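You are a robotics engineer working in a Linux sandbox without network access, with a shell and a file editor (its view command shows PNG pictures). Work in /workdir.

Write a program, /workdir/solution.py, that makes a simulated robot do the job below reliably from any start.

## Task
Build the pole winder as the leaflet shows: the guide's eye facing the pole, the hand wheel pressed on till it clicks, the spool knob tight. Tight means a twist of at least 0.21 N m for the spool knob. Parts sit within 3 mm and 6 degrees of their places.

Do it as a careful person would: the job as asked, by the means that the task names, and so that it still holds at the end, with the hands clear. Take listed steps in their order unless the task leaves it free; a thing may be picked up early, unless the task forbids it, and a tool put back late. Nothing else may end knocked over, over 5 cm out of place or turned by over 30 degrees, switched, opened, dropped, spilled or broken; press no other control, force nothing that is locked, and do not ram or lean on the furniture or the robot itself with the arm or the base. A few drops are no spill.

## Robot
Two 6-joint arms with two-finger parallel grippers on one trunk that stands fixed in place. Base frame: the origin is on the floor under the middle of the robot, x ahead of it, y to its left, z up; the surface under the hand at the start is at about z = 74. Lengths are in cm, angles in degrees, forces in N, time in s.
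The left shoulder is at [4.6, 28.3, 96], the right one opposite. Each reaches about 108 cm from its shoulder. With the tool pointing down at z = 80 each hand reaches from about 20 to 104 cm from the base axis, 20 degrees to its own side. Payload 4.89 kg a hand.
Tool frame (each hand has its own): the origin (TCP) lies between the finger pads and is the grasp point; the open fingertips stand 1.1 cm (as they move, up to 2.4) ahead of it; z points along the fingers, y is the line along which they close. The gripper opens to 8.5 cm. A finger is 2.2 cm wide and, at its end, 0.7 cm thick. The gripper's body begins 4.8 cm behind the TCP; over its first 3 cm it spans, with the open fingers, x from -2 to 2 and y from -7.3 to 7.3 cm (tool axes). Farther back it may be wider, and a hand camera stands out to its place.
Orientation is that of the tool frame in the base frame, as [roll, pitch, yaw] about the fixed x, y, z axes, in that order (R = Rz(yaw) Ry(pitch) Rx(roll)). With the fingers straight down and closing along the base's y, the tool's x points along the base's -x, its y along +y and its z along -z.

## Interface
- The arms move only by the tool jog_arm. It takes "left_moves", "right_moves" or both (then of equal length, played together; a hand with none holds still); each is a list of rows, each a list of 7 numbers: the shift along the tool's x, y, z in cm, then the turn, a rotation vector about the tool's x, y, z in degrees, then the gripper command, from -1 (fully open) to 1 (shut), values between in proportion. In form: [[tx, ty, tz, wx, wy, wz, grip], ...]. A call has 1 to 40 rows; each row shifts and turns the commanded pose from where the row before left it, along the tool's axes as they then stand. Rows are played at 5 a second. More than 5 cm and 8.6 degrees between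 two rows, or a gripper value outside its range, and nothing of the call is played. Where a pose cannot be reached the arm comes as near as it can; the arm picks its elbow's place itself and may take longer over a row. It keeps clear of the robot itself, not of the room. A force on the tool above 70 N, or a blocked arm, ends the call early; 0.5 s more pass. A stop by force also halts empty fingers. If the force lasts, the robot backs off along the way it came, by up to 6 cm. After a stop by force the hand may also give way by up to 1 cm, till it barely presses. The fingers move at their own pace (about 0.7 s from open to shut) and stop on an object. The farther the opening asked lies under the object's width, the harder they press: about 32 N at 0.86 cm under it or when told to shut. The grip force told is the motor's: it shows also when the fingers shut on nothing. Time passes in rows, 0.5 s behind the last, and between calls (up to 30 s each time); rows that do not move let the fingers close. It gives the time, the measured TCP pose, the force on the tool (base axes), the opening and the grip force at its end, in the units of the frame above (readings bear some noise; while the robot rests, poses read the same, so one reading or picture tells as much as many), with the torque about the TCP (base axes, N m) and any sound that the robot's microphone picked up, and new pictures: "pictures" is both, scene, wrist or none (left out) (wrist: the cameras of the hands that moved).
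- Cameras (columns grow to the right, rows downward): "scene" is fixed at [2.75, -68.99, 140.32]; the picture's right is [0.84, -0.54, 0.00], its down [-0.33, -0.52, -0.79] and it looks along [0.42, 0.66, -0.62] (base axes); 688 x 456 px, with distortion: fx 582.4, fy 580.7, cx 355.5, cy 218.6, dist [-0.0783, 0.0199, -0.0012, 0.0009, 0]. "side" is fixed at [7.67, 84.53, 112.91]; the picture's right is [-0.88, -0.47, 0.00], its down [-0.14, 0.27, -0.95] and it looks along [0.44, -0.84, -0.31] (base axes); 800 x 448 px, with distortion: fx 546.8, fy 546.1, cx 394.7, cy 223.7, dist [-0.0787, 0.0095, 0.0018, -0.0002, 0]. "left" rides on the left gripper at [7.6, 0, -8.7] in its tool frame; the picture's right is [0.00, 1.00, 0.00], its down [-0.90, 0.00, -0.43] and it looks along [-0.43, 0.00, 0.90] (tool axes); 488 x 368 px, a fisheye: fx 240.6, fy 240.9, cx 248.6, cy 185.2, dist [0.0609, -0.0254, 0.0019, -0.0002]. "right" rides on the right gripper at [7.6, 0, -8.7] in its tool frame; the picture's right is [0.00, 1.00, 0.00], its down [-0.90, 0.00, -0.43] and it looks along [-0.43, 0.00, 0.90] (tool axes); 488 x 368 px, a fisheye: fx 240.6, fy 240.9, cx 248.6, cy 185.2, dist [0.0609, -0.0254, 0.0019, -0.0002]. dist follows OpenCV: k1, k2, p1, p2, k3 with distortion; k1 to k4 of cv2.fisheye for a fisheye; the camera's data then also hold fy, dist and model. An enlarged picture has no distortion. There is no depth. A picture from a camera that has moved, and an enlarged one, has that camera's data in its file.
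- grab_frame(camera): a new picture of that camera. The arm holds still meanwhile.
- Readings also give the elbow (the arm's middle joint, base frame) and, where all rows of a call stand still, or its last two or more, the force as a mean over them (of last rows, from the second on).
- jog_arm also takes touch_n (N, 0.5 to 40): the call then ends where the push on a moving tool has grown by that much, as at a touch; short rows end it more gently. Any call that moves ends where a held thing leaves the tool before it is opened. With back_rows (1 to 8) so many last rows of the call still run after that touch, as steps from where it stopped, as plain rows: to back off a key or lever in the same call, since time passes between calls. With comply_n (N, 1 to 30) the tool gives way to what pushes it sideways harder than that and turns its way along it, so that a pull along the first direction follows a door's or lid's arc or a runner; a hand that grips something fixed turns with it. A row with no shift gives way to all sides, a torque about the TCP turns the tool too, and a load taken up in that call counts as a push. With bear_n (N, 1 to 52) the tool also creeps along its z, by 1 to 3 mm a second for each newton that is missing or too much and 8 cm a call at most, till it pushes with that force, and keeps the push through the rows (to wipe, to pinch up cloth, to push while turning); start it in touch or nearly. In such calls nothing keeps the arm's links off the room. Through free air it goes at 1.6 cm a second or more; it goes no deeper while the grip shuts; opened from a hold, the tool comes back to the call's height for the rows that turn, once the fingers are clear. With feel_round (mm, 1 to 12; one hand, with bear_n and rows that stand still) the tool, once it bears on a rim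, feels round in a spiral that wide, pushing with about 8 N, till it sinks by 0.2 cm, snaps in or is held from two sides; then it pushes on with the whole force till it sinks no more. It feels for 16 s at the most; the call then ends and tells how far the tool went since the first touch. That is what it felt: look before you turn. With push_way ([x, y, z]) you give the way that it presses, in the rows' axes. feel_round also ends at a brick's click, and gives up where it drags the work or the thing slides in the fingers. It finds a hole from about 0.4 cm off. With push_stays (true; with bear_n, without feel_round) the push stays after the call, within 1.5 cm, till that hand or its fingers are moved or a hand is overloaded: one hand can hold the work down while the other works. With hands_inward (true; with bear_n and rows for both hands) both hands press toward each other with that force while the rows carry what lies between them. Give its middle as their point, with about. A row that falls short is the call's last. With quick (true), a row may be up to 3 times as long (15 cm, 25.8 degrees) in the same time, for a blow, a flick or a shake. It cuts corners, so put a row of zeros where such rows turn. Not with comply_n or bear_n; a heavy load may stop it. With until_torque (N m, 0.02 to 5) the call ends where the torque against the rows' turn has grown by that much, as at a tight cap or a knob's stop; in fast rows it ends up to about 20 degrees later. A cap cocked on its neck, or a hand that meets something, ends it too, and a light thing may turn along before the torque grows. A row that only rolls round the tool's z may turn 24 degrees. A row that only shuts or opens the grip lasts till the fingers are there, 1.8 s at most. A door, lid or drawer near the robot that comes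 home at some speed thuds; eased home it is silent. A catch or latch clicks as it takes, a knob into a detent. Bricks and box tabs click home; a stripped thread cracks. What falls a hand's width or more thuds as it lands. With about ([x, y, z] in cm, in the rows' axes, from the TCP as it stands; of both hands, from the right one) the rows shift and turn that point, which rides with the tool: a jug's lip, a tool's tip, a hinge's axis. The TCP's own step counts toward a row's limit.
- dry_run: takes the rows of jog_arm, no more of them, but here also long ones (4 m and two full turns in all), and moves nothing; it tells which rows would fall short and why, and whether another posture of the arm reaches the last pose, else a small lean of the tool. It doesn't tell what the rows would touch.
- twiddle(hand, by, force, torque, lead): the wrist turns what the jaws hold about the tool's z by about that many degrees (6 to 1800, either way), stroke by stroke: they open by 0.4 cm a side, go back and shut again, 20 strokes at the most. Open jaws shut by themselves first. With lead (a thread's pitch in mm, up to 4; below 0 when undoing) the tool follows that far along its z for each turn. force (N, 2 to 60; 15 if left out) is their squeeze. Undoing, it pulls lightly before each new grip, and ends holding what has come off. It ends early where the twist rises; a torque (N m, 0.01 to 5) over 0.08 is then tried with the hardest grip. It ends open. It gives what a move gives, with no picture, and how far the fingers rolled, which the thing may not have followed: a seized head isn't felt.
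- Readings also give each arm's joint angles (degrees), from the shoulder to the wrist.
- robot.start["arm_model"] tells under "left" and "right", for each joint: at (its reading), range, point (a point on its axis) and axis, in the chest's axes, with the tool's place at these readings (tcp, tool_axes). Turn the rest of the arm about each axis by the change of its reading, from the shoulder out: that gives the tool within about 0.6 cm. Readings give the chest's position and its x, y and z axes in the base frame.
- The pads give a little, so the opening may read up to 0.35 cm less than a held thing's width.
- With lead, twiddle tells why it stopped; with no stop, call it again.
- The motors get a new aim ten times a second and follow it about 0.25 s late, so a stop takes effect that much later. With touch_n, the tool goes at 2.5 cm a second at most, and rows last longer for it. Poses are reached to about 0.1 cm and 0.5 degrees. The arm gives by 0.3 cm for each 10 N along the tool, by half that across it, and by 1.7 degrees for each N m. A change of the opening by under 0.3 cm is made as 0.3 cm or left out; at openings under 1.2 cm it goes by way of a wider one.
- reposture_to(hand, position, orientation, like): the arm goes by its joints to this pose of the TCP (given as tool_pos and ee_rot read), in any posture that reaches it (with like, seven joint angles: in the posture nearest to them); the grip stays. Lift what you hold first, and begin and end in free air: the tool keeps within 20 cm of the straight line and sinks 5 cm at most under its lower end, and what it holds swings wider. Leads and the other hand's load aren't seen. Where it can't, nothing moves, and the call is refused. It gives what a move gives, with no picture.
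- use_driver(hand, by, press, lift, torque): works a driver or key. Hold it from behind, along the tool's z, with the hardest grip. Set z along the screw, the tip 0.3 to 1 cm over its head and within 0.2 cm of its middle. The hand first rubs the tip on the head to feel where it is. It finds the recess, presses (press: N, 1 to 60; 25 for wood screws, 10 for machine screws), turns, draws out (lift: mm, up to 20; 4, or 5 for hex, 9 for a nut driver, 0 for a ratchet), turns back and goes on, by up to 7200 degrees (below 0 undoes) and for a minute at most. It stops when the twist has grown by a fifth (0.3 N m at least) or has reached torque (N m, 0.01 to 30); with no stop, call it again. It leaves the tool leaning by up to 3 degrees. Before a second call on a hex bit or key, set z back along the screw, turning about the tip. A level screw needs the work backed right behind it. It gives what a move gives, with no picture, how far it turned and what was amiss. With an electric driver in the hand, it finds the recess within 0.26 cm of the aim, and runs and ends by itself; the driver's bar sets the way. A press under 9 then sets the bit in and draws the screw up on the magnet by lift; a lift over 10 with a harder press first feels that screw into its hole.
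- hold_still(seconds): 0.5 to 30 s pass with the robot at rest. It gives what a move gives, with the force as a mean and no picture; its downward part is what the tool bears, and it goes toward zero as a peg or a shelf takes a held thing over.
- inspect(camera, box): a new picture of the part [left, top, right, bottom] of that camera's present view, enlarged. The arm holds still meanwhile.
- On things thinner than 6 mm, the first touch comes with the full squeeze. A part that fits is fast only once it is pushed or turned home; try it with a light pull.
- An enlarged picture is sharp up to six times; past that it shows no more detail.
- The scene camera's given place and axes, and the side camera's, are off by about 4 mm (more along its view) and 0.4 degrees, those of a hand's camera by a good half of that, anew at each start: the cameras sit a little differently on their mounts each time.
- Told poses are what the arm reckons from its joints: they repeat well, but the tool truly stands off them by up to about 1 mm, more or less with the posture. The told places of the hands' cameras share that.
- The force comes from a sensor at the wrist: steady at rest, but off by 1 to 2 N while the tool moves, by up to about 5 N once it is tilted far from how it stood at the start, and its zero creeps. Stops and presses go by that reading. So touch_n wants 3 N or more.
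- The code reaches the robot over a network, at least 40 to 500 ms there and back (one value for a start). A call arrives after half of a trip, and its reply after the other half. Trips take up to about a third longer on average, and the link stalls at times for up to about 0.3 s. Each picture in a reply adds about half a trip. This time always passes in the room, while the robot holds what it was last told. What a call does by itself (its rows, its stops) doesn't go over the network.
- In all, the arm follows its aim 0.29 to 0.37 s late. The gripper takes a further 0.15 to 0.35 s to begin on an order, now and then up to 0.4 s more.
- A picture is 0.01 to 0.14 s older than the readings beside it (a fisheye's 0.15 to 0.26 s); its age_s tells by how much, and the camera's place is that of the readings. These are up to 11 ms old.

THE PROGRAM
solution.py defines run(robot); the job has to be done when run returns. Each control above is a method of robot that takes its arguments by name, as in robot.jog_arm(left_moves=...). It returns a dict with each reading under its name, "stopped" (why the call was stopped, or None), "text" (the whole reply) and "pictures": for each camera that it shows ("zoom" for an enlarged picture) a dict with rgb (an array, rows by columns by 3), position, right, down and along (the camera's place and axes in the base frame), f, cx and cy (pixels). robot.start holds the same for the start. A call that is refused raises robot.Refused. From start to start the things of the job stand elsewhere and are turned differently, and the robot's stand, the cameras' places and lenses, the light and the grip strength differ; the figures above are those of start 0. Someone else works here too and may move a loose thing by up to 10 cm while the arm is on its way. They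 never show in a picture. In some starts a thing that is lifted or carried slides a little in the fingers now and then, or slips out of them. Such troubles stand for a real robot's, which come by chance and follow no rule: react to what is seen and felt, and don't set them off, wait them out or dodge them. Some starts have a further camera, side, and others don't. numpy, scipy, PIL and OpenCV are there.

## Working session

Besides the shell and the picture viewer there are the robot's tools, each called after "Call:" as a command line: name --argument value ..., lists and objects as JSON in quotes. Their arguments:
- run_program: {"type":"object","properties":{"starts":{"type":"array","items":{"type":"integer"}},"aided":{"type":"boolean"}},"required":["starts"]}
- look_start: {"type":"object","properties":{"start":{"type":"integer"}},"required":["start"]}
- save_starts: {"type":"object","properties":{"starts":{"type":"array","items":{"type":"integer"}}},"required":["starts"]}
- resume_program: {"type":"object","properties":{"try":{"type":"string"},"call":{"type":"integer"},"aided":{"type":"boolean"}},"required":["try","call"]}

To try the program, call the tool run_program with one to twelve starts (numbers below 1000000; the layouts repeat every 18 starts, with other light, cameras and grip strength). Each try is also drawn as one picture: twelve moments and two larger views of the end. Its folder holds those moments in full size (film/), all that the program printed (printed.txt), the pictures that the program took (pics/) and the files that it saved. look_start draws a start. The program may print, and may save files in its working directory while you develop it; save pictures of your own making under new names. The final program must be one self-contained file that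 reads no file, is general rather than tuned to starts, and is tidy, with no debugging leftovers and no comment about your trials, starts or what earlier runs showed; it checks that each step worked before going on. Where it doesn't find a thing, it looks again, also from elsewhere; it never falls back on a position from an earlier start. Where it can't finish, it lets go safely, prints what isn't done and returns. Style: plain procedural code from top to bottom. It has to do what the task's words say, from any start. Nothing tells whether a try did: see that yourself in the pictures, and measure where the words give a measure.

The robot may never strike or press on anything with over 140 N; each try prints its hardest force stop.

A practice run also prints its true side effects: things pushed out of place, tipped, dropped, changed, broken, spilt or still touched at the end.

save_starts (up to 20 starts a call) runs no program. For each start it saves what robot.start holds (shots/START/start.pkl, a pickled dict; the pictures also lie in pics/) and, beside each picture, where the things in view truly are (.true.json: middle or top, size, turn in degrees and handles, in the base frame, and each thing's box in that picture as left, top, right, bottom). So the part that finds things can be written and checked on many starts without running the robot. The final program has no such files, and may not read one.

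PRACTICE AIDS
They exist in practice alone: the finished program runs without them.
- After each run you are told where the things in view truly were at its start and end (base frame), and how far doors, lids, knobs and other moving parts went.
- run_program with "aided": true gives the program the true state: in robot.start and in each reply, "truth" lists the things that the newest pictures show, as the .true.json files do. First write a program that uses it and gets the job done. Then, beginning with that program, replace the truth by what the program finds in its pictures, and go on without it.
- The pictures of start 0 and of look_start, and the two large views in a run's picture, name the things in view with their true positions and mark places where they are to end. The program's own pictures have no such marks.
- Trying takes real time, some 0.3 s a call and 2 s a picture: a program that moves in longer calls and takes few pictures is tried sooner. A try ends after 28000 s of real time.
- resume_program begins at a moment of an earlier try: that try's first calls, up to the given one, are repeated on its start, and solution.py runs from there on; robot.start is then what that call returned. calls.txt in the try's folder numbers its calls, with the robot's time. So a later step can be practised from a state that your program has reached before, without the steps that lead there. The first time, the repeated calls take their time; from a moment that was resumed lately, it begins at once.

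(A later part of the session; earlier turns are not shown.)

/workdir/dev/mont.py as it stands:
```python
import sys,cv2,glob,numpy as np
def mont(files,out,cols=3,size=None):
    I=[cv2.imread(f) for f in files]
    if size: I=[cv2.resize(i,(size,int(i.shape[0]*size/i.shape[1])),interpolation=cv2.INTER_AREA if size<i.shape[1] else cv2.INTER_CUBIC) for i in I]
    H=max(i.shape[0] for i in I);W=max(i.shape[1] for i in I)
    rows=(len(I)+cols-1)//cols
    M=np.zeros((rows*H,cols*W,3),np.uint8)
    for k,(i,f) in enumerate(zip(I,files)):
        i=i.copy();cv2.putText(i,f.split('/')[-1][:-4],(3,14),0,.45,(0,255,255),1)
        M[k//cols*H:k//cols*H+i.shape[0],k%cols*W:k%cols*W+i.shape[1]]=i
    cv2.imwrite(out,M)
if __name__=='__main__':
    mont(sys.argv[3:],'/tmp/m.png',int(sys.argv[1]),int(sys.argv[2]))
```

Call:
run_program --starts '[162,163,164,165,166,167,168,169,161]' --aided true

```text
start 162: the program ran to its end; ended at 1692 s after 475 calls; force stops 0; side effects: none; picture: runs/027_start162/film.png
truly, at the start (base frame, cm): winder base middle [47.5, 1.0, 79.8], turned -90.0 degrees; drip pan middle [62.3, -6.7, 75.9], turned 93.0 degrees; upright middle [58.0, -21.0, 80.3], turned 170.0 degrees; bearing middle [48.8, -18.3, 76.0], turned 115.0 degrees; keeper middle [41.5, -20.0, 75.6], turned -90.0 degrees; upright middle [44.3, -28.9, 80.3], turned -99.0 degrees; bearing middle [49.3, -34.4, 76.0], turned 42.0 degrees; keeper middle [53.5, -40.1, 75.6], turned -109.0 degrees; wrapped pole middle [60.8, 27.3, 77.9], turned 0.0 degrees; felt brake pad middle [42.0, 38.1, 75.4], turned -136.0 degrees; twine spool middle [52.0, 31.2, 77.6], turned 59.0 degrees; twine guide middle [48.5, 23.5, 79.3], turned -90.0 degrees;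 hand wheel middle [41.5, -36.0, 76.3], turned -90.0 degrees; spool knob middle [53.4, 40.9, 75.7], turned -128.0 degrees; pole rest middle [60.5, 28.0, 75.7], turned -90.0 degrees; winder board middle [50.0, 1.0, 74.4], turned -90.0 degrees
truly, at the end (base frame, cm): winder base middle [47.5, 1.1, 79.8], turned -90.0 degrees; drip pan middle [51.1, 1.1, 78.8], turned -90.0 degrees; upright middle [51.1, -10.5, 81.1], turned 90.0 degrees; bearing middle [51.1, -10.4, 84.4], turned 90.0 degrees; keeper middle [51.2, 12.6, 86.2], turned 90.0 degrees; upright middle [51.2, 12.6, 81.1], turned 90.0 degrees; bearing middle [51.2, 12.6, 84.4], turned 90.0 degrees; keeper middle [51.2, -10.5, 86.2], turned -90.0 degrees; wrapped pole middle [51.2, 0.4, 84.8], turned 0.0 degrees; felt brake pad middle [43.0, 6.6, 78.0], turned 121.0 degrees; twine spool middle [43.0, 6.6, 81.2], turned 122.0 degrees; twine guide middle [43.0, -4.4, 80.1], turned 90.0 degrees; hand wheel middle [51.1, -13.9, 84.8], turned 0.0 degrees; spool knob middle [43.0, 6.6, 84.8], turned -103.0 degrees
The pole winder is built.

start 163: the program ran to its end; ended at 2547 s after 736 calls; force stops 0; side effects: none; picture: runs/027_start163/film.png
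truly, at the start (base frame, cm): winder base middle [72.5, 6.0, 79.8], turned -90.0 degrees; drip pan middle [86.5, 2.5, 75.9], turned -90.0 degrees; upright middle [83.0, -14.7, 80.3], turned -88.0 degrees; bearing middle [77.0, -15.0, 76.0], turned -90.0 degrees; keeper middle [71.0, -12.7, 75.6], turned 99.0 degrees; upright middle [75.1, -22.2, 80.3], turned 56.0 degrees; bearing middle [75.7, -31.8, 76.0], turned 125.0 degrees; keeper middle [66.5, -22.5, 75.6], turned -90.0 degrees; wrapped pole middle [85.8, 32.3, 77.9], turned 0.0 degrees; felt brake pad middle [58.9, 34.8, 75.1], turned 36.0 degrees; twine spool middle [75.7, 40.7, 77.6], turned -73.0 degrees; twine guide middle [73.5, 28.5, 79.3], turned -90.0 degrees; hand wheel middle [65.4, -35.6, 76.3], turned 92.0 degrees; spool knob middle [63.8, 41.4, 75.7], turned 97.0 degrees; winder board middle [75.0, 6.0, 74.4], turned -90.0 degrees; pole rest middle [85.5, 33.0, 75.7], turned -90.0 degrees
truly, at the end (base frame, cm): winder base middle [72.5, 6.0, 79.8], turned -90.0 degrees; drip pan middle [76.1, 6.0, 78.5], turned -90.0 degrees; upright middle [76.1, -5.5, 81.1], turned 90.0 degrees; bearing middle [76.2, -5.5, 84.4], turned -90.0 degrees; keeper middle [76.2, -5.5, 86.2], turned -90.0 degrees; upright middle [76.1, 17.5, 81.1], turned 90.0 degrees; bearing middle [76.2, 17.6, 84.4], turned -90.0 degrees; keeper middle [76.1, 17.5, 86.2], turned -90.0 degrees; wrapped pole middle [76.2, 5.4, 84.8], turned 0.0 degrees; felt brake pad middle [67.9, 11.5, 78.0], turned -88.0 degrees; twine spool middle [67.9, 11.5, 81.2], turned -29.0 degrees; twine guide middle [67.9, 0.4, 80.1], turned -90.0 degrees; hand wheel middle [76.2, -8.9, 84.8], turned 180.0 degrees; spool knob middle [67.9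, 11.5, 84.8], turned -34.0 degrees
The pole winder is built.

start 164: the program ran to its end; ended at 2589 s after 679 calls; force stops 0; side effects: none; picture: runs/027_start164/film.png
truly, at the start (base frame, cm): winder base middle [47.0, 2.2, 79.8], turned 87.0 degrees; drip pan middle [61.7, -2.4, 75.9], turned -90.0 degrees; upright middle [58.8, -16.4, 80.3], turned -103.0 degrees; bearing middle [52.6, -16.9, 76.0], turned 84.0 degrees; keeper middle [45.5, -18.3, 75.6], turned 52.0 degrees; upright middle [51.1, -33.8, 80.3], turned -104.0 degrees; bearing middle [47.9, -25.9, 76.0], turned -7.0 degrees; keeper middle [62.3, -39.0, 75.6], turned 7.0 degrees; wrapped pole middle [61.1, 27.4, 77.9], turned 0.0 degrees; felt brake pad middle [41.3, 30.9, 75.4], turned -97.0 degrees; twine spool middle [35.9, 41.0, 77.6], turned 162.0 degrees; twine guide middle [48.8, 23.7, 79.3], turned -90.0 degrees; hand wheel middle [42.0, -37.7, 76.3], turned 8.0 degrees; spool knob middle [42.6, 40.5, 75.7], turned -115.0 degrees; pole rest middle [60.8, 28.1, 75.7], turned -90.0 degrees; winder leaflet middle [82.4, -4.6, 87.3], turned -86.0 degrees
truly, at the end (base frame, cm): winder base middle [47.0, 2.4, 79.8], turned 87.0 degrees; drip pan middle [43.4, 2.5, 78.8], turned -93.0 degrees; upright middle [43.9, 14.1, 81.1], turned -93.0 degrees; bearing middle [43.9, 14.0, 84.4], turned 87.0 degrees; keeper middle [43.9, 14.0, 86.2], turned 87.0 degrees; upright middle [42.9, -8.9, 81.1], turned -93.0 degrees; bearing middle [42.8, -9.0, 84.4], turned -93.0 degrees; keeper middle [42.9, -8.9, 86.2], turned 88.0 degrees; wrapped pole middle [43.3, 3.2, 84.8], turned 177.0 degrees; felt brake pad middle [51.4, -3.3, 78.0], turned -134.0 degrees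; twine spool middle [51.4, -3.3, 81.2], turned -167.0 degrees; twine guide middle [51.9, 7.6, 80.1], turned -93.0 degrees; hand wheel middle [44.0, 17.5, 84.8], turned 177.0 degrees; spool knob middle [51.3, -3.3, 84.8], turned 75.0 degrees
The pole winder is built.

start 165: the program ran to its end; ended at 1885 s after 506 calls; force stops 0; side effects: none; picture: runs/027_start165/film.png
truly, at the start (base frame, cm): winder base middle [77.9, 3.5, 79.8], turned -135.0 degrees; drip pan middle [85.3, -8.9, 75.9], turned -135.0 degrees; upright middle [70.7, -16.7, 80.3], turned -160.0 degrees; bearing middle [65.7, -12.3, 76.0], turned -115.0 degrees; keeper middle [61.3, -7.7, 75.6], turned -62.0 degrees; upright middle [61.0, -19.3, 80.3], turned 77.0 degrees; bearing middle [58.7, -25.6, 76.0], turned -133.0 degrees; keeper middle [44.6, -22.5, 75.6], turned 30.0 degrees; wrapped pole middle [105.9, 12.5, 77.9], turned -45.0 degrees; felt brake pad middle [84.0, 26.6, 75.4], turned 117.0 degrees; twine spool middle [104.6, 33.5, 77.6], turned -20.0 degrees; twine guide middle [94.5, 18.6, 79.3], turned -135.0 degrees; hand wheel middle [52.2, -20.8, 76.3], turned 32.0 degrees; spool knob middle [97.6, 40.3, 75.7], turned -49.0 degrees; winder board middle [79.6, 1.7, 74.4], turned -135.0 degrees
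truly, at the end (base frame, cm): winder base middle [77.8, 3.5, 79.8], turned -135.0 degrees; drip pan middle [80.4, 0.9, 78.5], turned -135.0 degrees; upright middle [88.5, 9.1, 81.1], turned -135.0 degrees; bearing middle [72.2, -7.2, 84.4], turned -135.0 degrees; keeper middle [72.2, -7.1, 86.2], turned 45.0 degrees; upright middle [72.2, -7.2, 81.1], turned -135.0 degrees; bearing middle [88.5, 9.2, 84.4], turned 45.0 degrees; keeper middle [88.5, 9.1, 86.2], turned -135.0 degrees; wrapped pole middle [79.9, 0.5, 84.8], turned -45.0 degrees; felt brake pad middle [78.5, 10.6, 78.0], turned 121.0 degrees; twine spool middle [78.5, 10.6, 81.2], turned 29.0 degrees; twine guide middle [70.7, 2.8, 80.1], turned -135.0 degrees; hand wheel middle [69.8, -9.6, 84.8], turned 135.0 degrees; spool knob middle [78.5, 10.7, 84.8], turned 64.0 degrees
The pole winder is built.

start 166: the program ran to its end; ended at 1835 s after 561 calls; force stops 0; side effects: none; picture: runs/027_start166/film.png
truly, at the start (base frame, cm): winder base middle [47.9, 11.5, 79.8], turned -90.0 degrees; drip pan middle [62.0, 8.1, 75.9], turned -90.0 degrees; upright middle [59.2, -12.3, 80.3], turned -45.0 degrees; bearing middle [50.4, -11.7, 76.0], turned -81.0 degrees; keeper middle [42.1, -9.5, 75.6], turned -90.0 degrees; upright middle [41.5, -30.1, 80.3], turned 42.0 degrees; bearing middle [53.9, -23.3, 76.0], turned 39.0 degrees; keeper middle [49.7, -29.4, 75.6], turned -117.0 degrees; wrapped pole middle [61.1, 37.8, 77.9], turned 0.0 degrees; felt brake pad middle [52.7, 43.3, 75.4], turned 104.0 degrees; twine spool middle [36.2, 48.8, 77.6], turned 133.0 degrees; twine guide middle [48.8, 34.0, 79.3], turned -90.0 degrees; hand wheel middle [44.1, -17.1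, 76.3], turned -6.0 degrees; spool knob middle [44.4, 48.9, 75.7], turned 128.0 degrees; pole rest middle [60.8, 38.5, 75.7], turned -90.0 degrees; winder leaflet middle [83.2, 4.9, 87.3], turned -106.0 degrees
truly, at the end (base frame, cm): winder base middle [47.9, 11.5, 79.8], turned -90.0 degrees; drip pan middle [51.5, 11.6, 78.5], turned -90.0 degrees; upright middle [51.6, 0.0, 81.1], turned 90.0 degrees; bearing middle [51.6, 0.1, 84.4], turned 90.0 degrees; keeper middle [51.5, 23.1, 86.2], turned 90.0 degrees; upright middle [51.5, 23.0, 81.1], turned -90.0 degrees; bearing middle [51.4, 23.1, 84.4], turned 90.0 degrees; keeper middle [51.6, 0.0, 86.2], turned -89.0 degrees; wrapped pole middle [51.5, 10.9, 84.8], turned 0.0 degrees; felt brake pad middle [43.3, 17.0, 78.0], turned 46.0 degrees; twine spool middle [43.3, 17.0, 81.2], turned -16.0 degrees; twine guide middle [43.4, 6.0, 80.1], turned 90.0 degrees; hand wheel middle [51.6, -3.4, 84.8], turned 0.0 degrees; spool knob middle [43.3, 17.0, 84.8], turned -176.0 degrees; pole rest middle [61.8, 38.5, 75.7], turned -85.0 degrees
The pole winder is built.

start 167: the program ran to its end; ended at 2209 s after 637 calls; force stops 0; side effects: none; picture: runs/027_start167/film.png
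truly, at the start (base frame, cm): winder base middle [37.5, 6.4, 79.8], turned -91.0 degrees; drip pan middle [50.2, -3.5, 75.9], turned -88.0 degrees; upright middle [50.2, -16.8, 80.3], turned -1.0 degrees; bearing middle [45.7, -15.7, 76.0], turned 149.0 degrees; keeper middle [34.8, -14.8, 75.6], turned 145.0 degrees; upright middle [41.6, -33.7, 80.3], turned -79.0 degrees; bearing middle [42.4, -26.4, 76.0], turned 100.0 degrees; keeper middle [50.0, -35.6, 75.6], turned -92.0 degrees; wrapped pole middle [51.1, 32.5, 77.9], turned -1.0 degrees; felt brake pad middle [23.9, 6.0, 75.1], turned 9.0 degrees; twine spool middle [42.6, 36.1, 77.6], turned -70.0 degrees; twine guide middle [38.8, 28.8, 79.3], turned -91.0 degrees; hand wheel middle [35.1, -26.5, 76.3], turned 106.0 degrees; spool knob middle [42.6, 43.2, 75.7], turned -162.0 degrees; winder leaflet middle [70.6, 14.1, 87.3], turned -81.0 degrees; winder board middle [40.0, 6.3, 74.4], turned -91.0 degrees
truly, at the end (base frame, cm): winder base middle [37.5, 6.5, 79.8], turned -91.0 degrees; drip pan middle [41.1, 6.5, 78.5], turned -91.0 degrees; upright middle [40.9, -5.0, 81.1], turned 89.0 degrees; bearing middle [40.9, -5.0, 84.4], turned 89.0 degrees; keeper middle [40.9, -5.1, 86.2], turned 89.0 degrees; upright middle [41.3, 18.0, 81.1], turned 89.0 degrees; bearing middle [41.2, 18.0, 84.4], turned -91.0 degrees; keeper middle [41.2, 18.0, 86.2], turned 90.0 degrees; wrapped pole middle [41.0, 5.8, 84.8], turned -1.0 degrees; felt brake pad middle [33.0, 12.1, 78.0], turned -82.0 degrees; twine spool middle [33.0, 12.1, 81.2], turned -22.0 degrees; twine guide middle [32.8, 1.1, 80.1], turned 89.0 degrees; hand wheel middle [40.9, -8.5, 84.8], turned 179.0 degrees; spool knob middle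 [33.0, 12.1, 84.8], turned -113.0 degrees; pole rest middle [50.9, 33.2, 75.7], turned -91.0 degrees
The pole winder is built.

start 168: the program ran to its end; ended at 1868 s after 573 calls; force stops 0; side effects: none; picture: runs/027_start168/film.png
truly, at the start (base frame, cm): winder base middle [42.5, 11.0, 79.8], turned -90.0 degrees; drip pan middle [56.5, 7.5, 75.9], turned -90.0 degrees; upright middle [55.5, -12.0, 80.3], turned 0.0 degrees; bearing middle [50.0, -8.9, 76.0], turned -78.0 degrees; keeper middle [36.5, -10.0, 75.6], turned -90.0 degrees; upright middle [55.0, -26.5, 80.3], turned -178.0 degrees; bearing middle [52.4, -18.2, 76.0], turned 63.0 degrees; keeper middle [46.0, -25.6, 75.6], turned -61.0 degrees; wrapped pole middle [55.8, 37.3, 77.9], turned 0.0 degrees; felt brake pad middle [39.9, 49.1, 75.4], turned 124.0 degrees; twine spool middle [32.1, 33.6, 77.6], turned 60.0 degrees; twine guide middle [43.5, 33.5, 79.3], turned -90.0 degrees; hand wheel middle [41.5, -17.9, 76.3], turned -96.0 degrees; spool knob middle [32.3, 44.3, 75.7], turned 76.0 degrees; pole rest middle [55.5, 38.0, 75.7], turned -90.0 degrees; winder board middle [45.0, 11.0, 74.4], turned -90.0 degrees
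truly, at the end (base frame, cm): winder base middle [42.5, 11.1, 79.8], turned -90.0 degrees; drip pan middle [46.1, 11.2, 78.5], turned -90.0 degrees; upright middle [46.2, 22.6, 81.1], turned -91.0 degrees; bearing middle [46.2, 22.7, 84.4], turned 90.0 degrees; keeper middle [46.1, -0.4, 86.2], turned -90.0 degrees; upright middle [46.1, -0.4, 81.1], turned -90.0 degrees; bearing middle [46.1, -0.4, 84.4], turned 90.0 degrees; keeper middle [46.2, 22.7, 86.2], turned 89.0 degrees; wrapped pole middle [46.2, 10.5, 84.8], turned 0.0 degrees; felt brake pad middle [37.9, 16.7, 78.0], turned 163.0 degrees; twine spool middle [38.0, 16.7, 81.2], turned -61.0 degrees; twine guide middle [37.9, 5.6, 80.1], turned -90.0 degrees; hand wheel middle [46.1, -3.8, 84.8], turned 0.0 degrees; spool knob middle [37.9, 16.7, 84.8], turned -177.0 degrees; pole rest middle [55.5, 38.0, 75.7], turned -90.0 degrees
The pole winder is built.

start 169: the program ran to its end; ended at 2358 s after 777 calls; force stops 0; side effects: none; picture: runs/027_start169/film.png
truly, at the start (base frame, cm): winder base middle [37.5, 11.0, 79.8], turned -90.0 degrees; drip pan middle [51.5, 7.5, 75.9], turned -90.0 degrees; upright middle [50.5, -12.0, 80.3], turned 0.0 degrees; bearing middle [44.2, -12.3, 76.0], turned -164.0 degrees; keeper middle [35.7, -8.6, 75.6], turned 30.0 degrees; upright middle [50.8, -28.6, 80.3], turned 25.0 degrees; bearing middle [37.9, -19.5, 76.0], turned -57.0 degrees; keeper middle [31.5, -17.5, 75.6], turned -90.0 degrees; wrapped pole middle [50.8, 37.3, 77.9], turned 0.0 degrees; felt brake pad middle [25.4, 21.3, 75.4], turned 80.0 degrees; twine spool middle [29.9, 49.9, 77.6], turned -54.0 degrees; twine guide middle [38.5, 33.5, 79.3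], turned -90.0 degrees; hand wheel middle [37.7, -30.5, 76.3], turned -17.0 degrees; spool knob middle [41.8, 44.1, 75.7], turned 166.0 degrees; winder leaflet middle [73.2, 2.2, 87.3], turned -87.0 degrees; winder board middle [40.0, 11.0, 74.4], turned -90.0 degrees
truly, at the end (base frame, cm): winder base middle [38.1, 15.4, 79.8], turned -89.0 degrees; drip pan middle [41.6, 15.4, 78.5], turned -89.0 degrees; upright middle [41.5, 26.9, 81.1], turned -90.0 degrees; bearing middle [41.8, 3.9, 84.4], turned -90.0 degrees; keeper middle [41.8, 3.9, 86.2], turned 91.0 degrees; upright middle [41.8, 3.9, 81.1], turned -89.0 degrees; bearing middle [41.6, 27.0, 84.4], turned -90.0 degrees; keeper middle [41.5, 26.9, 86.2], turned -90.0 degrees; wrapped pole middle [41.7, 14.8, 84.8], turned 0.0 degrees; felt brake pad middle [25.4, 21.5, 75.4], turned 80.0 degrees; twine spool middle [29.9, 50.1, 77.6], turned -54.0 degrees; twine guide middle [38.5, 33.6, 79.3], turned -90.0 degrees; hand wheel middle [41.7, -6.1, 76.3], turned -63.0 degrees; spool knob middle [41.8, 44.3, 75.7], turned 166.0 degrees; pole rest middle [50.5, 38.2, 75.7], turned -90.0 degrees
Not done: wheel, pad, spool, knob, guide

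start 161: the program ran to its end; ended at 1930 s after 562 calls; force stops 0; side effects: none; picture: runs/027_start161/film.png
truly, at the start (base frame, cm): winder base middle [41.2, -1.2, 79.8], turned 77.0 degrees; drip pan middle [62.1, 0.9, 75.9], turned -106.0 degrees; upright middle [62.4, -16.5, 80.3], turned 142.0 degrees; bearing middle [57.7, -22.9, 76.0], turned 8.0 degrees; keeper middle [41.5, -20.0, 75.6], turned -90.0 degrees; upright middle [56.0, -32.8, 80.3], turned 26.0 degrees; bearing middle [51.6, -40.5, 76.0], turned 63.0 degrees; keeper middle [59.3, -40.8, 75.6], turned 44.0 degrees; wrapped pole middle [60.8, 27.3, 77.9], turned 0.0 degrees; felt brake pad middle [47.7, 41.7, 75.4], turned 1.0 degrees; twine spool middle [53.2, 30.0, 77.6], turned 19.0 degrees; twine guide middle [48.5, 23.5, 79.3], turned -90.0 degrees; hand wheel middle [43.6, -38.6, 76.3], turned 162.0 degrees; spool knob middle [40.9, 36.4, 75.7], turned 8.0 degrees; winder board middle [50.0, 1.0, 74.4], turned -90.0 degrees; winder leaflet middle [84.3, 0.0, 87.3], turned -73.0 degrees
truly, at the end (base frame, cm): winder base middle [41.2, -1.2, 79.8], turned 77.0 degrees; drip pan middle [37.7, -0.4, 78.5], turned -103.0 degrees; upright middle [40.3, 10.8, 81.1], turned 77.0 degrees; bearing middle [40.3, 10.8, 84.4], turned -103.0 degrees; keeper middle [40.3, 10.8, 86.2], turned -103.0 degrees; upright middle [35.1, -11.6, 81.1], turned 77.0 degrees; bearing middle [35.2, -11.7, 84.4], turned 77.0 degrees; keeper middle [35.2, -11.6, 86.2], turned 77.0 degrees; wrapped pole middle [37.9, 0.2, 84.8], turned 167.0 degrees; felt brake pad middle [44.4, -7.6, 78.0], turned 93.0 degrees; twine spool middle [44.5, -7.5, 81.2], turned -133.0 degrees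; twine guide middle [46.9, 3.2, 80.1], turned 77.0 degrees; hand wheel middle [41.1, 14.2, 84.8], turned -13.0 degrees; spool knob middle [44.5, -7.6, 84.8], turned -113.0 degrees
The pole winder is built.
```

```bash
cd /workdir; for s in 162 164; do echo == $s; awk '/DONE upright 2/{f=1} /DONE pan|FAILED pan/{print; f=0} f' runs/027_start$s/log.txt | cut -c1-180; done; echo == 169;  awk '/DONE keeper 2/{f=1} f' runs/027_start169/log.txt | grep -v " cand " | cut -c1-200 | head -70
```

```text
== 162
 83   280 DONE upright 2 [0.05 0.15 0.47]
 85   294 PLAN pan ('left', 'w', 5.6, 'cost 1.4', 'tilt 0', '') 2s
 87   301   last_look q 0.88 [0.04 0.01 0.   0.   0.02 0.04]
 94   321 DROPPED pan
 94   321    NOT holding 0.0 30.5
 96   326 SEARCH pan [61.2 -7.3 74.9]
101   341 cand pan q 0.78/0.47 [60.7 -7.6 75.7] r 20 tilt 1 fallen 4s
105   353 cand pan q 0.83/0.27 [60.8 -7.6 75.8] r 3 tilt 1 fallen 1s
105   353   found [60.8 -7.5 76.1] z axis [0.01 0.04 1.  ] true ([60.8, -7.5, 75.9], 0)
106   359 PLAN pan ('left', 'w', 5.6, 'cost 1.9', 'tilt 3', '') 2s
108   366   last_look q 0.86 [-0.06  0.01 -0.01  1.51  4.82 -0.09]
109   372 PLAN pan ('right', 'w', 5.6, 'cost 2.0', 'tilt 3', '') 1s
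111   378   last_look q 0.82 [ 0.05  0.18 -0.01 -0.01 -0.02  0.15]
122   409   sight q 0.73 2 slip [-0.19  0.06  0.42  1.91] w 5.65
129   437    trace 0.15:1/1 0.15:5/1 0.15:8/0 0.14:10/1 0.15:4/0 0.15:1/0
129   437   slide_in True [-0.05  0.06  0.15 -0.04  0.06 -0.26]
134   442   refit pan  q 0.87 [-0.1  -0.04  0.26 -1.27  1.9  -0.65]
134   442 DONE pan [0.26 0.1  2.38]
== 164
153   679 DONE upright 2 [-0.09  0.17  0.29]
155   692 PLAN pan ('left', 'w', 5.6, 'cost 1.3', 'tilt 0', '') 2s
157   699   last_look q 0.85 [ 0.01  0.08 -0.    0.    0.03  0.29]
168   728   refit base  q 0.65 [-0.25  0.01  0.07  0.05 -0.06 -0.12]
168   728   sight q 0.71 2 slip [ 0.05  0.07 -0.17 -0.57] w 5.59
175   756    trace 0.41:1/1 0.41:4/1 0.40:8/1 0.40:10/2 0.40:13/3 0.41:3/1
175   756   slide_in True [-0.1   0.05  0.41 -0.16 -0.03 -0.24]
180   761   refit pan  q 0.82 [ 0.07 -0.01  0.29 -0.4  -2.08 -0.55]
187   785   refit base  q 0.69 [-0.26 -0.01 -0.02 -0.02  0.03  0.42]
187   785   refit pan  q 0.84 [ 0.13  0.03  0.3  -0.51 -1.47 -0.67]
188   793 PLAN pan ('left', 'w', 5.6, 'cost 1.4', 'tilt 2', '') 1s
190   799   last_look q 0.88 [ 0.01 -0.02  0.02  0.   -0.05  0.06]
199   821   refit base  q 0.64 [ 0.27  0.06  0.04  0.08 -0.05 -0.44]
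199   821   sight q 0.74 2 slip [-0.4   0.14 -0.06 -0.44] w 5.59
207   850    trace 0.41:1/2 0.43:4/2 0.40:8/2 0.39:10/0 0.39:14/5 0.41:4/3 0.42:1/2
207   850   slide_in True [ 0.07  0.05  0.42  0.17  0.01 -0.1 ]
212   855   refit pan  q 0.81 [-0.08  0.01  0.24 -0.33  2.18 -0.54]
212   855 DONE pan [0.24 0.08 2.27]
== 169
346  1077 DONE keeper 2 [-0.05  0.04  0.86]
348  1087 PLAN wheel ('right', 'w', 5.56, 'cost 4.0', 'tilt 45', '') 4s
350  1096   last_look q 0.78 [-0.12 -0.03  0.02 -0.02 -0.   -0.53]
357  1115 DROPPED wheel
357  1115    NOT holding 0.0 22.2
359  1120 SEARCH wheel [ 37.1 -29.5  74.9]
367  1165   found [ 35.5 -31.1  76.7] z axis [-0.65 -0.31  0.7 ] true ([35.6, -31.0, 76.7], 46)
368  1179 PLAN wheel ('right', 'w', 5.56, 'cost 1.3', 'tilt 29', '') 3s
370  1185   last_look q 0.77 [-0.07 -0.12  0.2  -0.87  0.02  0.55]
381  1212   refit pole  q 0.48 [ 0.01 -0.1   0.13 -0.02 -0.01  0.  ]
381  1212   sight q 0.65 2 slip [-0.25  0.06  0.15 -0.5 ] w 5.52
399  1275    . r  12 3 F [-2. -6. -2.] w 5.52  {'nt since the first touch': [0.18, 0.06, 0.2]}
400  1277    trace 1.19:-0/0 1.12:3/1 1.05:6/1 0.98:8/1 0.92:10/1 0.86:14/2 0.72:1/0 0.69:3/1 0.63:7/1 0.57:11/2 0.52:14/2 0.65:4/0 0.58:6/2 0.62:3/1
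400  1277   slide_in False [ 0.19 -0.22  0.62  0.07 -0.02 -0.31]
407  1288   refit pole  q 0.58 [ 0.02  0.02 -0.35  0.01 -0.01  0.  ]
407  1288   sight q 0.53 2 slip [-0.15  0.14 -0.01  1.33] w 5.52
428  1341    trace 1.14:1/0 1.07:3/0 0.99:6/0 0.93:8/1 0.88:12/1 0.74:1/1 0.68:5/1 0.64:7/1 0.58:12/1 0.52:14/1 0.34:2/1 0.30:5/0 0.25:7/1 0.16:11/1 0.10:13/1 0.24:4/0
428  1341   slide_in True [-0.   -0.1   0.24 -0.04  0.03 -0.  ]
464  1407   refit base  q 0.56 [-0.84  0.14 -0.02  0.04  0.08  0.19]
464  1407   refit pole  q 0.53 [-0.    0.04 -0.04 -0.01 -0.    0.  ]
464  1407   refit wheel NO q 0.12 [0. 0. 0. 0. 0. 0.]
472  1429   refit base  q 0.57 [-0.06 -0.18  0.02  0.01 -0.11 -0.18]
472  1429   refit pole  q 0.52 [-0.01  0.04  0.21 -0.01 -0.    0.  ]
472  1429   refit wheel NO q 0.14 [0. 0. 0. 0. 0. 0.]
472  1429 SEARCH wheel [40.7 -2.4 84.1]
481  1480   found [40.9 -5.4 77.6] z axis [ 0.01  0.53 -0.85] true ([41.1, -5.3, 77.5], 148)
482  1493 PLAN wheel ('right', 'w', 5.56, 'cost 7.6', 'tilt 14', 'SPARE') 64s
484  1527   last_look q 0.80 [ 0.09  0.17  0.07  0.46 -0.57 -0.47]
488  1538    . r  F [-1.  0. -1.] w 4.5 9: the held thing left the tool 
488  1538    NOT holding 4.5 0.1
490  1543 SEARCH wheel [41.  -6.  74.9]
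498  1574   found [40.6 -6.2 76.5] z axis [-0.01  0.   -1.  ] true ([40.8, -6.0, 76.3], 180)
499  1587 PLAN wheel ('right', 'w', 5.56, 'cost 11.5', 'tilt 61', '') 2s
501  1594   last_look q 0.76 [ 0.22  0.14 -0.01  0.01 -0.04 -2.89]
512  1622   refit base  q 0.81 [ 0.11  0.17 -0.    0.   -0.03  0.3 ]
512  1622   refit pole  q 0.45 [ 0.01  0.14 -0.16 -0.    0.   -0.  ]
512  1622   sight q 0.58 2 slip [ 0.04  0.35  0.28 -1.52] w 5.61
529  1666    trace 1.41:1/1 1.32:3/1 1.26:5/0 1.16:9/1 1.11:11/2 1.05:13/1 0.45:1/1 0.40:3/2 0.36:7/1 0.31:10/1 0.24:14/1 0.06:2/1
529  1666   slide_in True [ 0.05 -0.05  0.06 -0.13 -0.55 -0.14]
534  1675    . r  F [  4. -23.  -1.] w 5.61  
535  1677    . r  F [  4. -27.  -1.] w 5.61  
536  1679    . r  F [  4. -31.  -2.] w 5.61  
537  1680    . r  F [  3. -34.  -2.] w 5.61  
538  1682    . r  F [  2. -37.  -1.] w 5.61  
556  1721    . r  F [  4. -22.  -1.] w 0.0  
566  1736   refit base  q 0.85 [-1.19  0.26 -0.01  0.04 -0.09  0.13]
566  1736   refit wheel NO q 0.19 [0. 0. 0. 0. 0. 0.]
574  1760   refit base  q 0.76 [-0.07 -0.15  0.04 -0.03 -0.13  0.13]
574  1760   refit pole  q 0.53 [-0.01  0.    0.15 -0.02 -0.01 -0.  ]
574  1760   refit wheel NO q 0.18 [0. 0. 0. 0. 0. 0.]
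574  1760 SEARCH wheel [41.2 -1.6 84.1]
583  1803   found [40.9 -6.3 76.5] z axis [-0.01  0.01 -1.  ] true ([41.1, -6.2, 76.3], 180)
584  1816 PLAN wheel ('right', 'w', 5.56, 'cost 11.6', 'tilt 61', '') 3s
586  1824   last_look q 0.76 [ 0.1   0.18 -0.01  0.04 -0.05 -3.52]
597  1851   refit pole  q 0.49 [ 0.   -0.   -0.12 -0.01 -0.    0.  ]
597  1851   sight q 0.61 2 slip [ 0.09  0.26  0.24 -1.1 ] w 5.61
615  1902    trace 1.36:0/0 1.31:2/1 1.25:5/1 1.20:7/1 1.09:10/2 1.03:13/1 0.42:0/1 0.37:3/1 0.27:6/2 0.23:8/2 0.18:12/1 0.06:1/1
615  1902   slide_in True [-0.08  0.06  0.06  0.02  0.68 -0.1 ]
621  1913    . r  F [  4. -26.  -1.] w 5.61  
622  1915    . r  F [  3. -30.  -1.] w 5.61  
623  1916    . r  F [  3. -34.  -1.] w 5.61  
624  1918    . r  F [  3. -37.  -2.] w 5.61  
642  1957    . r  F [  6. -22.  -0.] w 0.0  
650  1970   refit base NO q 0.34 [0. 0. 0. 0. 0. 0.]
650  1970   refit wheel NO q 0.20 [0. 0. 0. 0. 0. 0.]
658  1993   refit base  q 0.46 [-0.88  0.45  0.01 -0.05  0.11 -2.  ]
658  1993   refit pole  q 0.42 [ 0.02 -0.32 -0.36 -0.01  0.    0.  ]
658  1993   refit wheel NO q 0.19 [0. 0. 0. 0. 0. 0.]
658  1993 SEARCH wheel [41.3 -0.5 84.2]
667  2032   found [40.4 -4.1 76.5] z axis [ 0.03  0.01 -1.  ] true ([40.6, -4.1, 76.3], 180)
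```

```bash
cd /workdir; grep -E "calibrate|cand base|DONE (pole|bear|upr)" runs/027_start169/log.txt runs/027_start164/log.txt | cut -c1-200; python dev/mont.py 4 380 runs/027_start169/dbg/381_sightwheel_*.jpg runs/027_start169/dbg/512_sightwheel_*.jpg runs/027_start164/dbg/168_sightpan_*.jpg runs/027_start164/dbg/199_sightpan_*.jpg
```

```text
runs/027_start169/log.txt:  5    10 cand base q 0.74/0.51 [37.5 11.1 79.8] r [50 65] tilt 0  3s
runs/027_start169/log.txt: 29    72 cand base q 0.47/0.34 [37.4 11.  79.7] r 12 tilt 0  15s
runs/027_start169/log.txt: 29    72 calibrate 0.63 8 74.89 [-0.04  0.08 -0.23  0.02  0.01  0.13] [-0.21 -0.09  0.18 -0.14 -0.04  0.06]
runs/027_start169/log.txt: 71   222 DONE upright 1 [-0.06  0.01  0.34]
runs/027_start169/log.txt: 94   300 DONE upright 2 [-0.02  0.03  0.63]
runs/027_start169/log.txt:229   743 DONE bearing 1 [0.07 0.08 0.39]
runs/027_start169/log.txt:253   804 DONE bearing 2 [0.07 0.05 0.46]
runs/027_start169/log.txt:280   891 DONE pole [-0.04  0.11  2.78]
runs/027_start164/log.txt:  5    10 cand base q 0.78/0.53 [47.1  2.3 79.8] r [50 65] tilt 0  2s
runs/027_start164/log.txt: 28    70 cand base q 0.44/0.31 [47.1  2.4 79.8] r 12 tilt 0  14s
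runs/027_start164/log.txt: 28    70 calibrate 0.57 8 74.92 [-0.32 -0.09 -0.19 -0.1   0.15 -0.03] [-0.09 -0.01  0.    0.09 -0.12 -0.04]
runs/027_start164/log.txt:117   541 DONE upright 1 [-0.03  0.03  0.47]
runs/027_start164/log.txt:153   679 DONE upright 2 [-0.09  0.17  0.29]
runs/027_start164/log.txt:234   924 DONE bearing 1 [0.07 0.05 0.16]
runs/027_start164/log.txt:285  1134 DONE bearing 2 [0.21 0.1  1.76]
runs/027_start164/log.txt:346  1349 DONE pole [-0.07  0.02  0.57]
```

View /tmp/m.png

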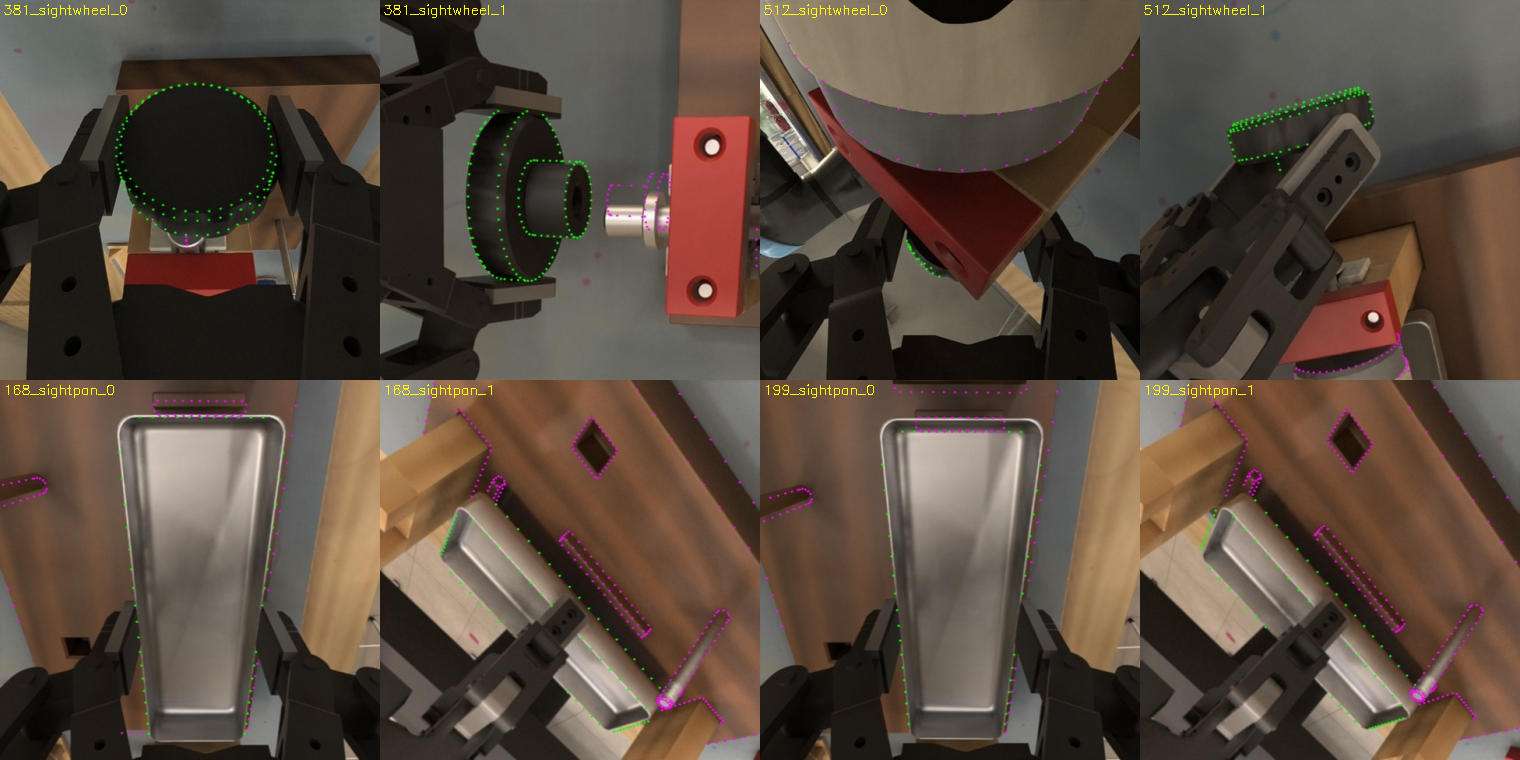

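```bash
cd /workdir; grep -h "calibrate" runs/02[4-7]_*/log.txt | awk '{print $4}' | tr '\n' ' '; echo; grep -h "DONE" runs/02[4-7]_*/log.txt | tr -d '[]' | awk '{k=$4; n=NF; o=$(n-2);b=$(n-1);t=$n; if(o<0)o=-o; if(o>0.15||b>0.15||t>1.2)print k,$(n-2),b,t}' | sort | tr '\n' ';'; python dev/mont.py 3 488 runs/027_start169/dbg/280_placedpole_*.jpg runs/027_start164/dbg/168_sightpan_*.jpg
```

```text
0.74 0.74 0.74 0.71 0.74 0.69 0.67 0.50 0.74 0.75 0.72 0.70 0.70 0.75 0.70 0.77 0.74 0.74 0.71 0.76 0.70 0.57 0.73 0.76 0.74 0.74 0.63 
bearing 0.07 0.04 1.46;bearing 0.21 0.1 1.76;guide -0.01 0.15 1.29;guide -0.04 0.19 1.16;guide -0.08 0.17 1.13;guide 0.1 0.23 1.08;keeper -0. 0.04 1.25;keeper -0.01 0.2 0.52;keeper -0.16 0.1 0.43;keeper -0.16 0.12 0.73;keeper 0.1 0.2 1.06;knob -0.01 0.02 1.55;knob -0.04 0.01 1.26;knob -0.05 0.06 2.38;knob 0.01 0.03 1.5;knob 0.1 0.09 1.71;pad 0.06 0.01 2.05;pad 0.07 0.08 3.8;pan 0.05 0.03 1.82;pan 0.05 0.05 1.26;pan 0.05 0.06 1.34;pan 0.07 0.06 1.48;pan 0.16 0.14 0.5;pan 0.24 0.08 2.27;pan 0.26 0.1 2.38;pole -0.04 0.11 2.78;upright -0.09 0.17 0.29;wheel -0.09 0.16 0.25;wheel 0.02 0.11 1.3;wheel 0.02 0.14 2.15;wheel 0.02 0.18 1.06;wheel 0.04 0.11 1.86;wheel 0.05 0.06 2.95;wheel 0.06 0.2 0.43;wheel 0.09 0.24 0.37;wheel 0.11 0.11 2.12;wheel 0.11 0.22 1.27;wheel 0.16 0.03 1.24;wheel 0.16 0.16 1.17;wheel 0.17 0.13 0.52;wheel 0.2 0.07 1.14;wheel 0.23 0.06 1.05;wheel 0.24 0.08 1.25;wheel 0.28 0.06 1.39;wheel 0.43 0.1 0.47;
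```

View /tmp/m.png

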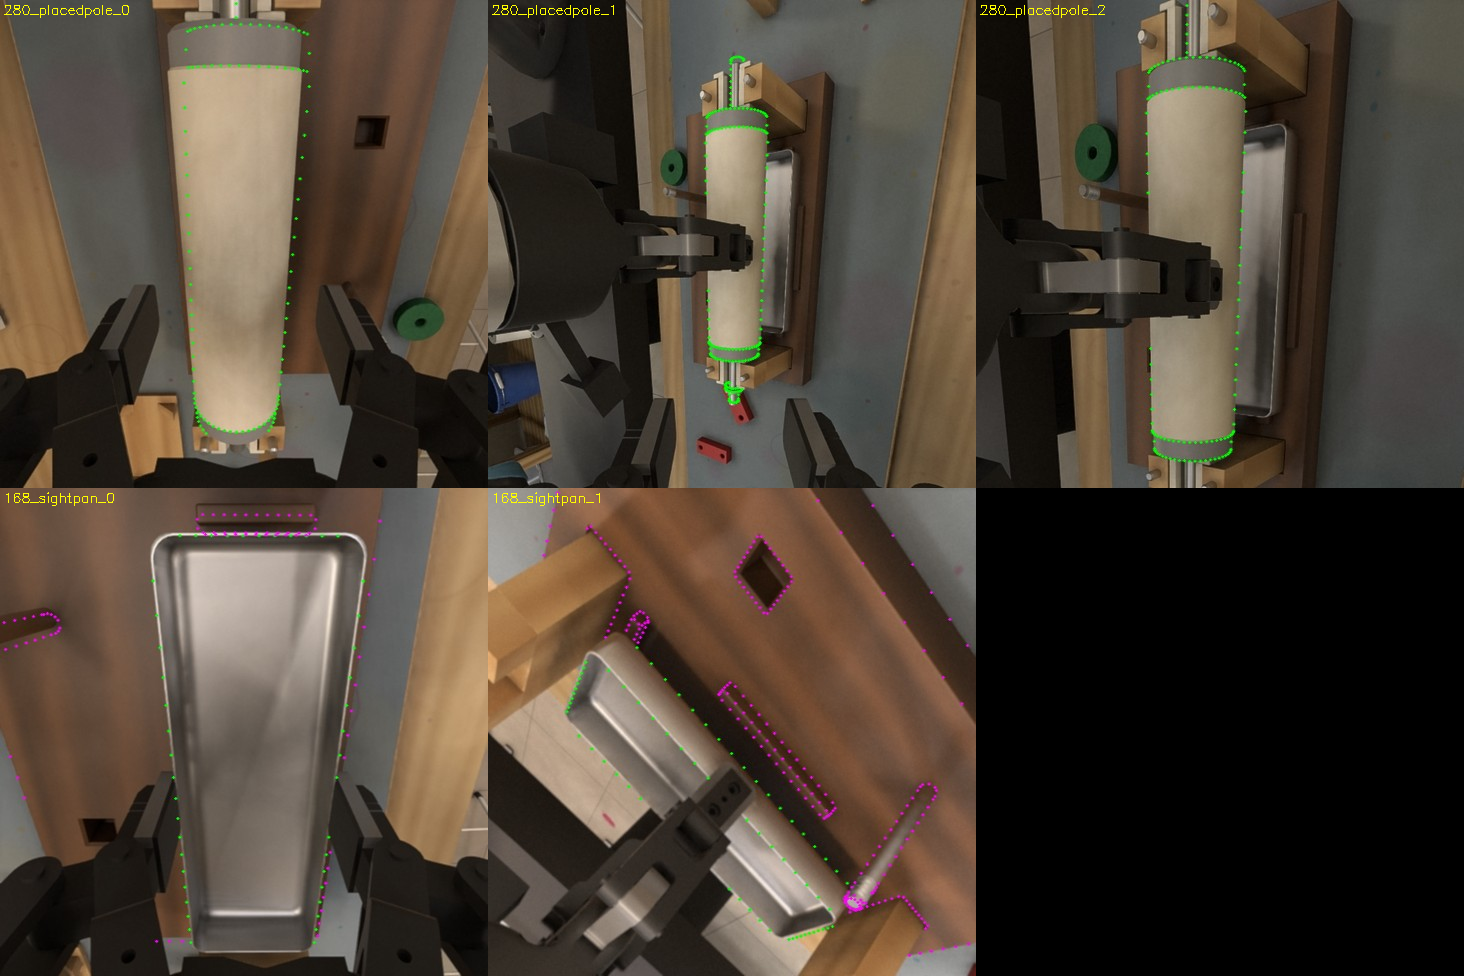

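```bash
cd /workdir; ls runs/027_start164/pics | head -30 | tr '\n' ' '; ls runs/027_start164/pics | wc -l; cat runs/027_start164/pics/$(ls runs/027_start164/pics | grep json | sed -n 12p); echo; sed -n 1,32p runs/027_start164/calls.txt | cut -c1-110; cat dev/off.py
```

```text
000_left.json 000_left.png 000_right.json 000_right.png 000_scene.json 000_scene.png 000_side.json 000_side.png 006_zoom.json 006_zoom.png 009_zoom.json 009_zoom.png 013_zoom.json 013_zoom.png 017_zoom.json 017_zoom.png 019_zoom.json 019_zoom.png 022_zoom.json 022_zoom.png 025_zoom.json 025_zoom.png 029_zoom.json 029_zoom.png 032_zoom.json 032_zoom.png 034_zoom.json 034_zoom.png 037_zoom.json 037_zoom.png 426
{"position": [35.94, 2.44, 111.65], "right": [0.003, 1.0, -0.0069], "down": [0.8144, 0.0015, 0.5803], "along": [0.5803, -0.0073, -0.8143], "f": 453.1, "cx": 242.7, "cy": 455.9, "age_s": 0.198}
1 1.8 s jog_arm
2 3.6 s jog_arm
3 7.7 s jog_arm
4 9.7 s jog_arm
5 9.9 s inspect
6 15.4 s jog_arm
7 15.7 s inspect
8 18.8 s jog_arm
9 22.0 s jog_arm
10 22.3 s inspect
11 25.8 s jog_arm
12 30.2 s jog_arm
13 30.5 s inspect
14 34.6 s jog_arm
15 34.9 s inspect
16 40.3 s jog_arm
17 40.6 s inspect
18 45.8 s jog_arm
19 46.1 s inspect
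20 51.2 s jog_arm
21 55.5 s jog_arm
22 55.8 s inspect
23 61.3 s jog_arm
24 61.5 s inspect
25 65.0 s jog_arm
26 65.2 s inspect
27 70.4 s jog_arm
28 70.7 s inspect
29 90.5 s jog_arm
30 93.5 s jog_arm
31 93.8 s inspect
32 96.9 s jog_arm
import glob,pickle,time,sys
exec(''.join(open(f).read() for f in sorted(glob.glob('/workdir/src/*.py'))))
np.set_printoptions(precision=2,suppress=True,linewidth=200)
def restore(f):
    st,*x=pickle.load(open(f,'rb'))
    things.clear();things.update(st['things']);fitted[:]=st['fitted'];held.clear();held.update(st['held']);mount.update(st['mount']);level.update(st['level']);order.update(st['order']);reading.update(st['reading']);last_seen.clear();last_seen.update(st.get('last_seen',{}));fastened[:]=st.get('fastened',[]);return x
def d6(A,B):
    D=inverse(A)@B;return np.r_[D[:3,3],turn_of(D)]
def overlay(p,items):
    im=np.ascontiguousarray(p['rgb'][...,::-1]).copy()
    for (sh,T,oth),col in zip(items,[(0,255,0),(255,0,255),(0,255,255)]*9):
        pts,_=seen_edges(sh,T,p,oth)
        if len(pts):
            for u in project(p,apply(T,pts)):cv2.circle(im,(int(u[0]*8),int(u[1]*8)),7,col,-1,cv2.LINE_AA,3)
    return im
def show(ims,cols=4,size=380):
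    ims=[cv2.resize(i,(size,size),interpolation=cv2.INTER_AREA) for i in ims];ims+=[ims[0]*0]*(-len(ims)%cols)
    cv2.imwrite('/tmp/m.png',np.vstack([np.hstack(ims[k:k+cols]) for k in range(0,len(ims),cols)]))
```

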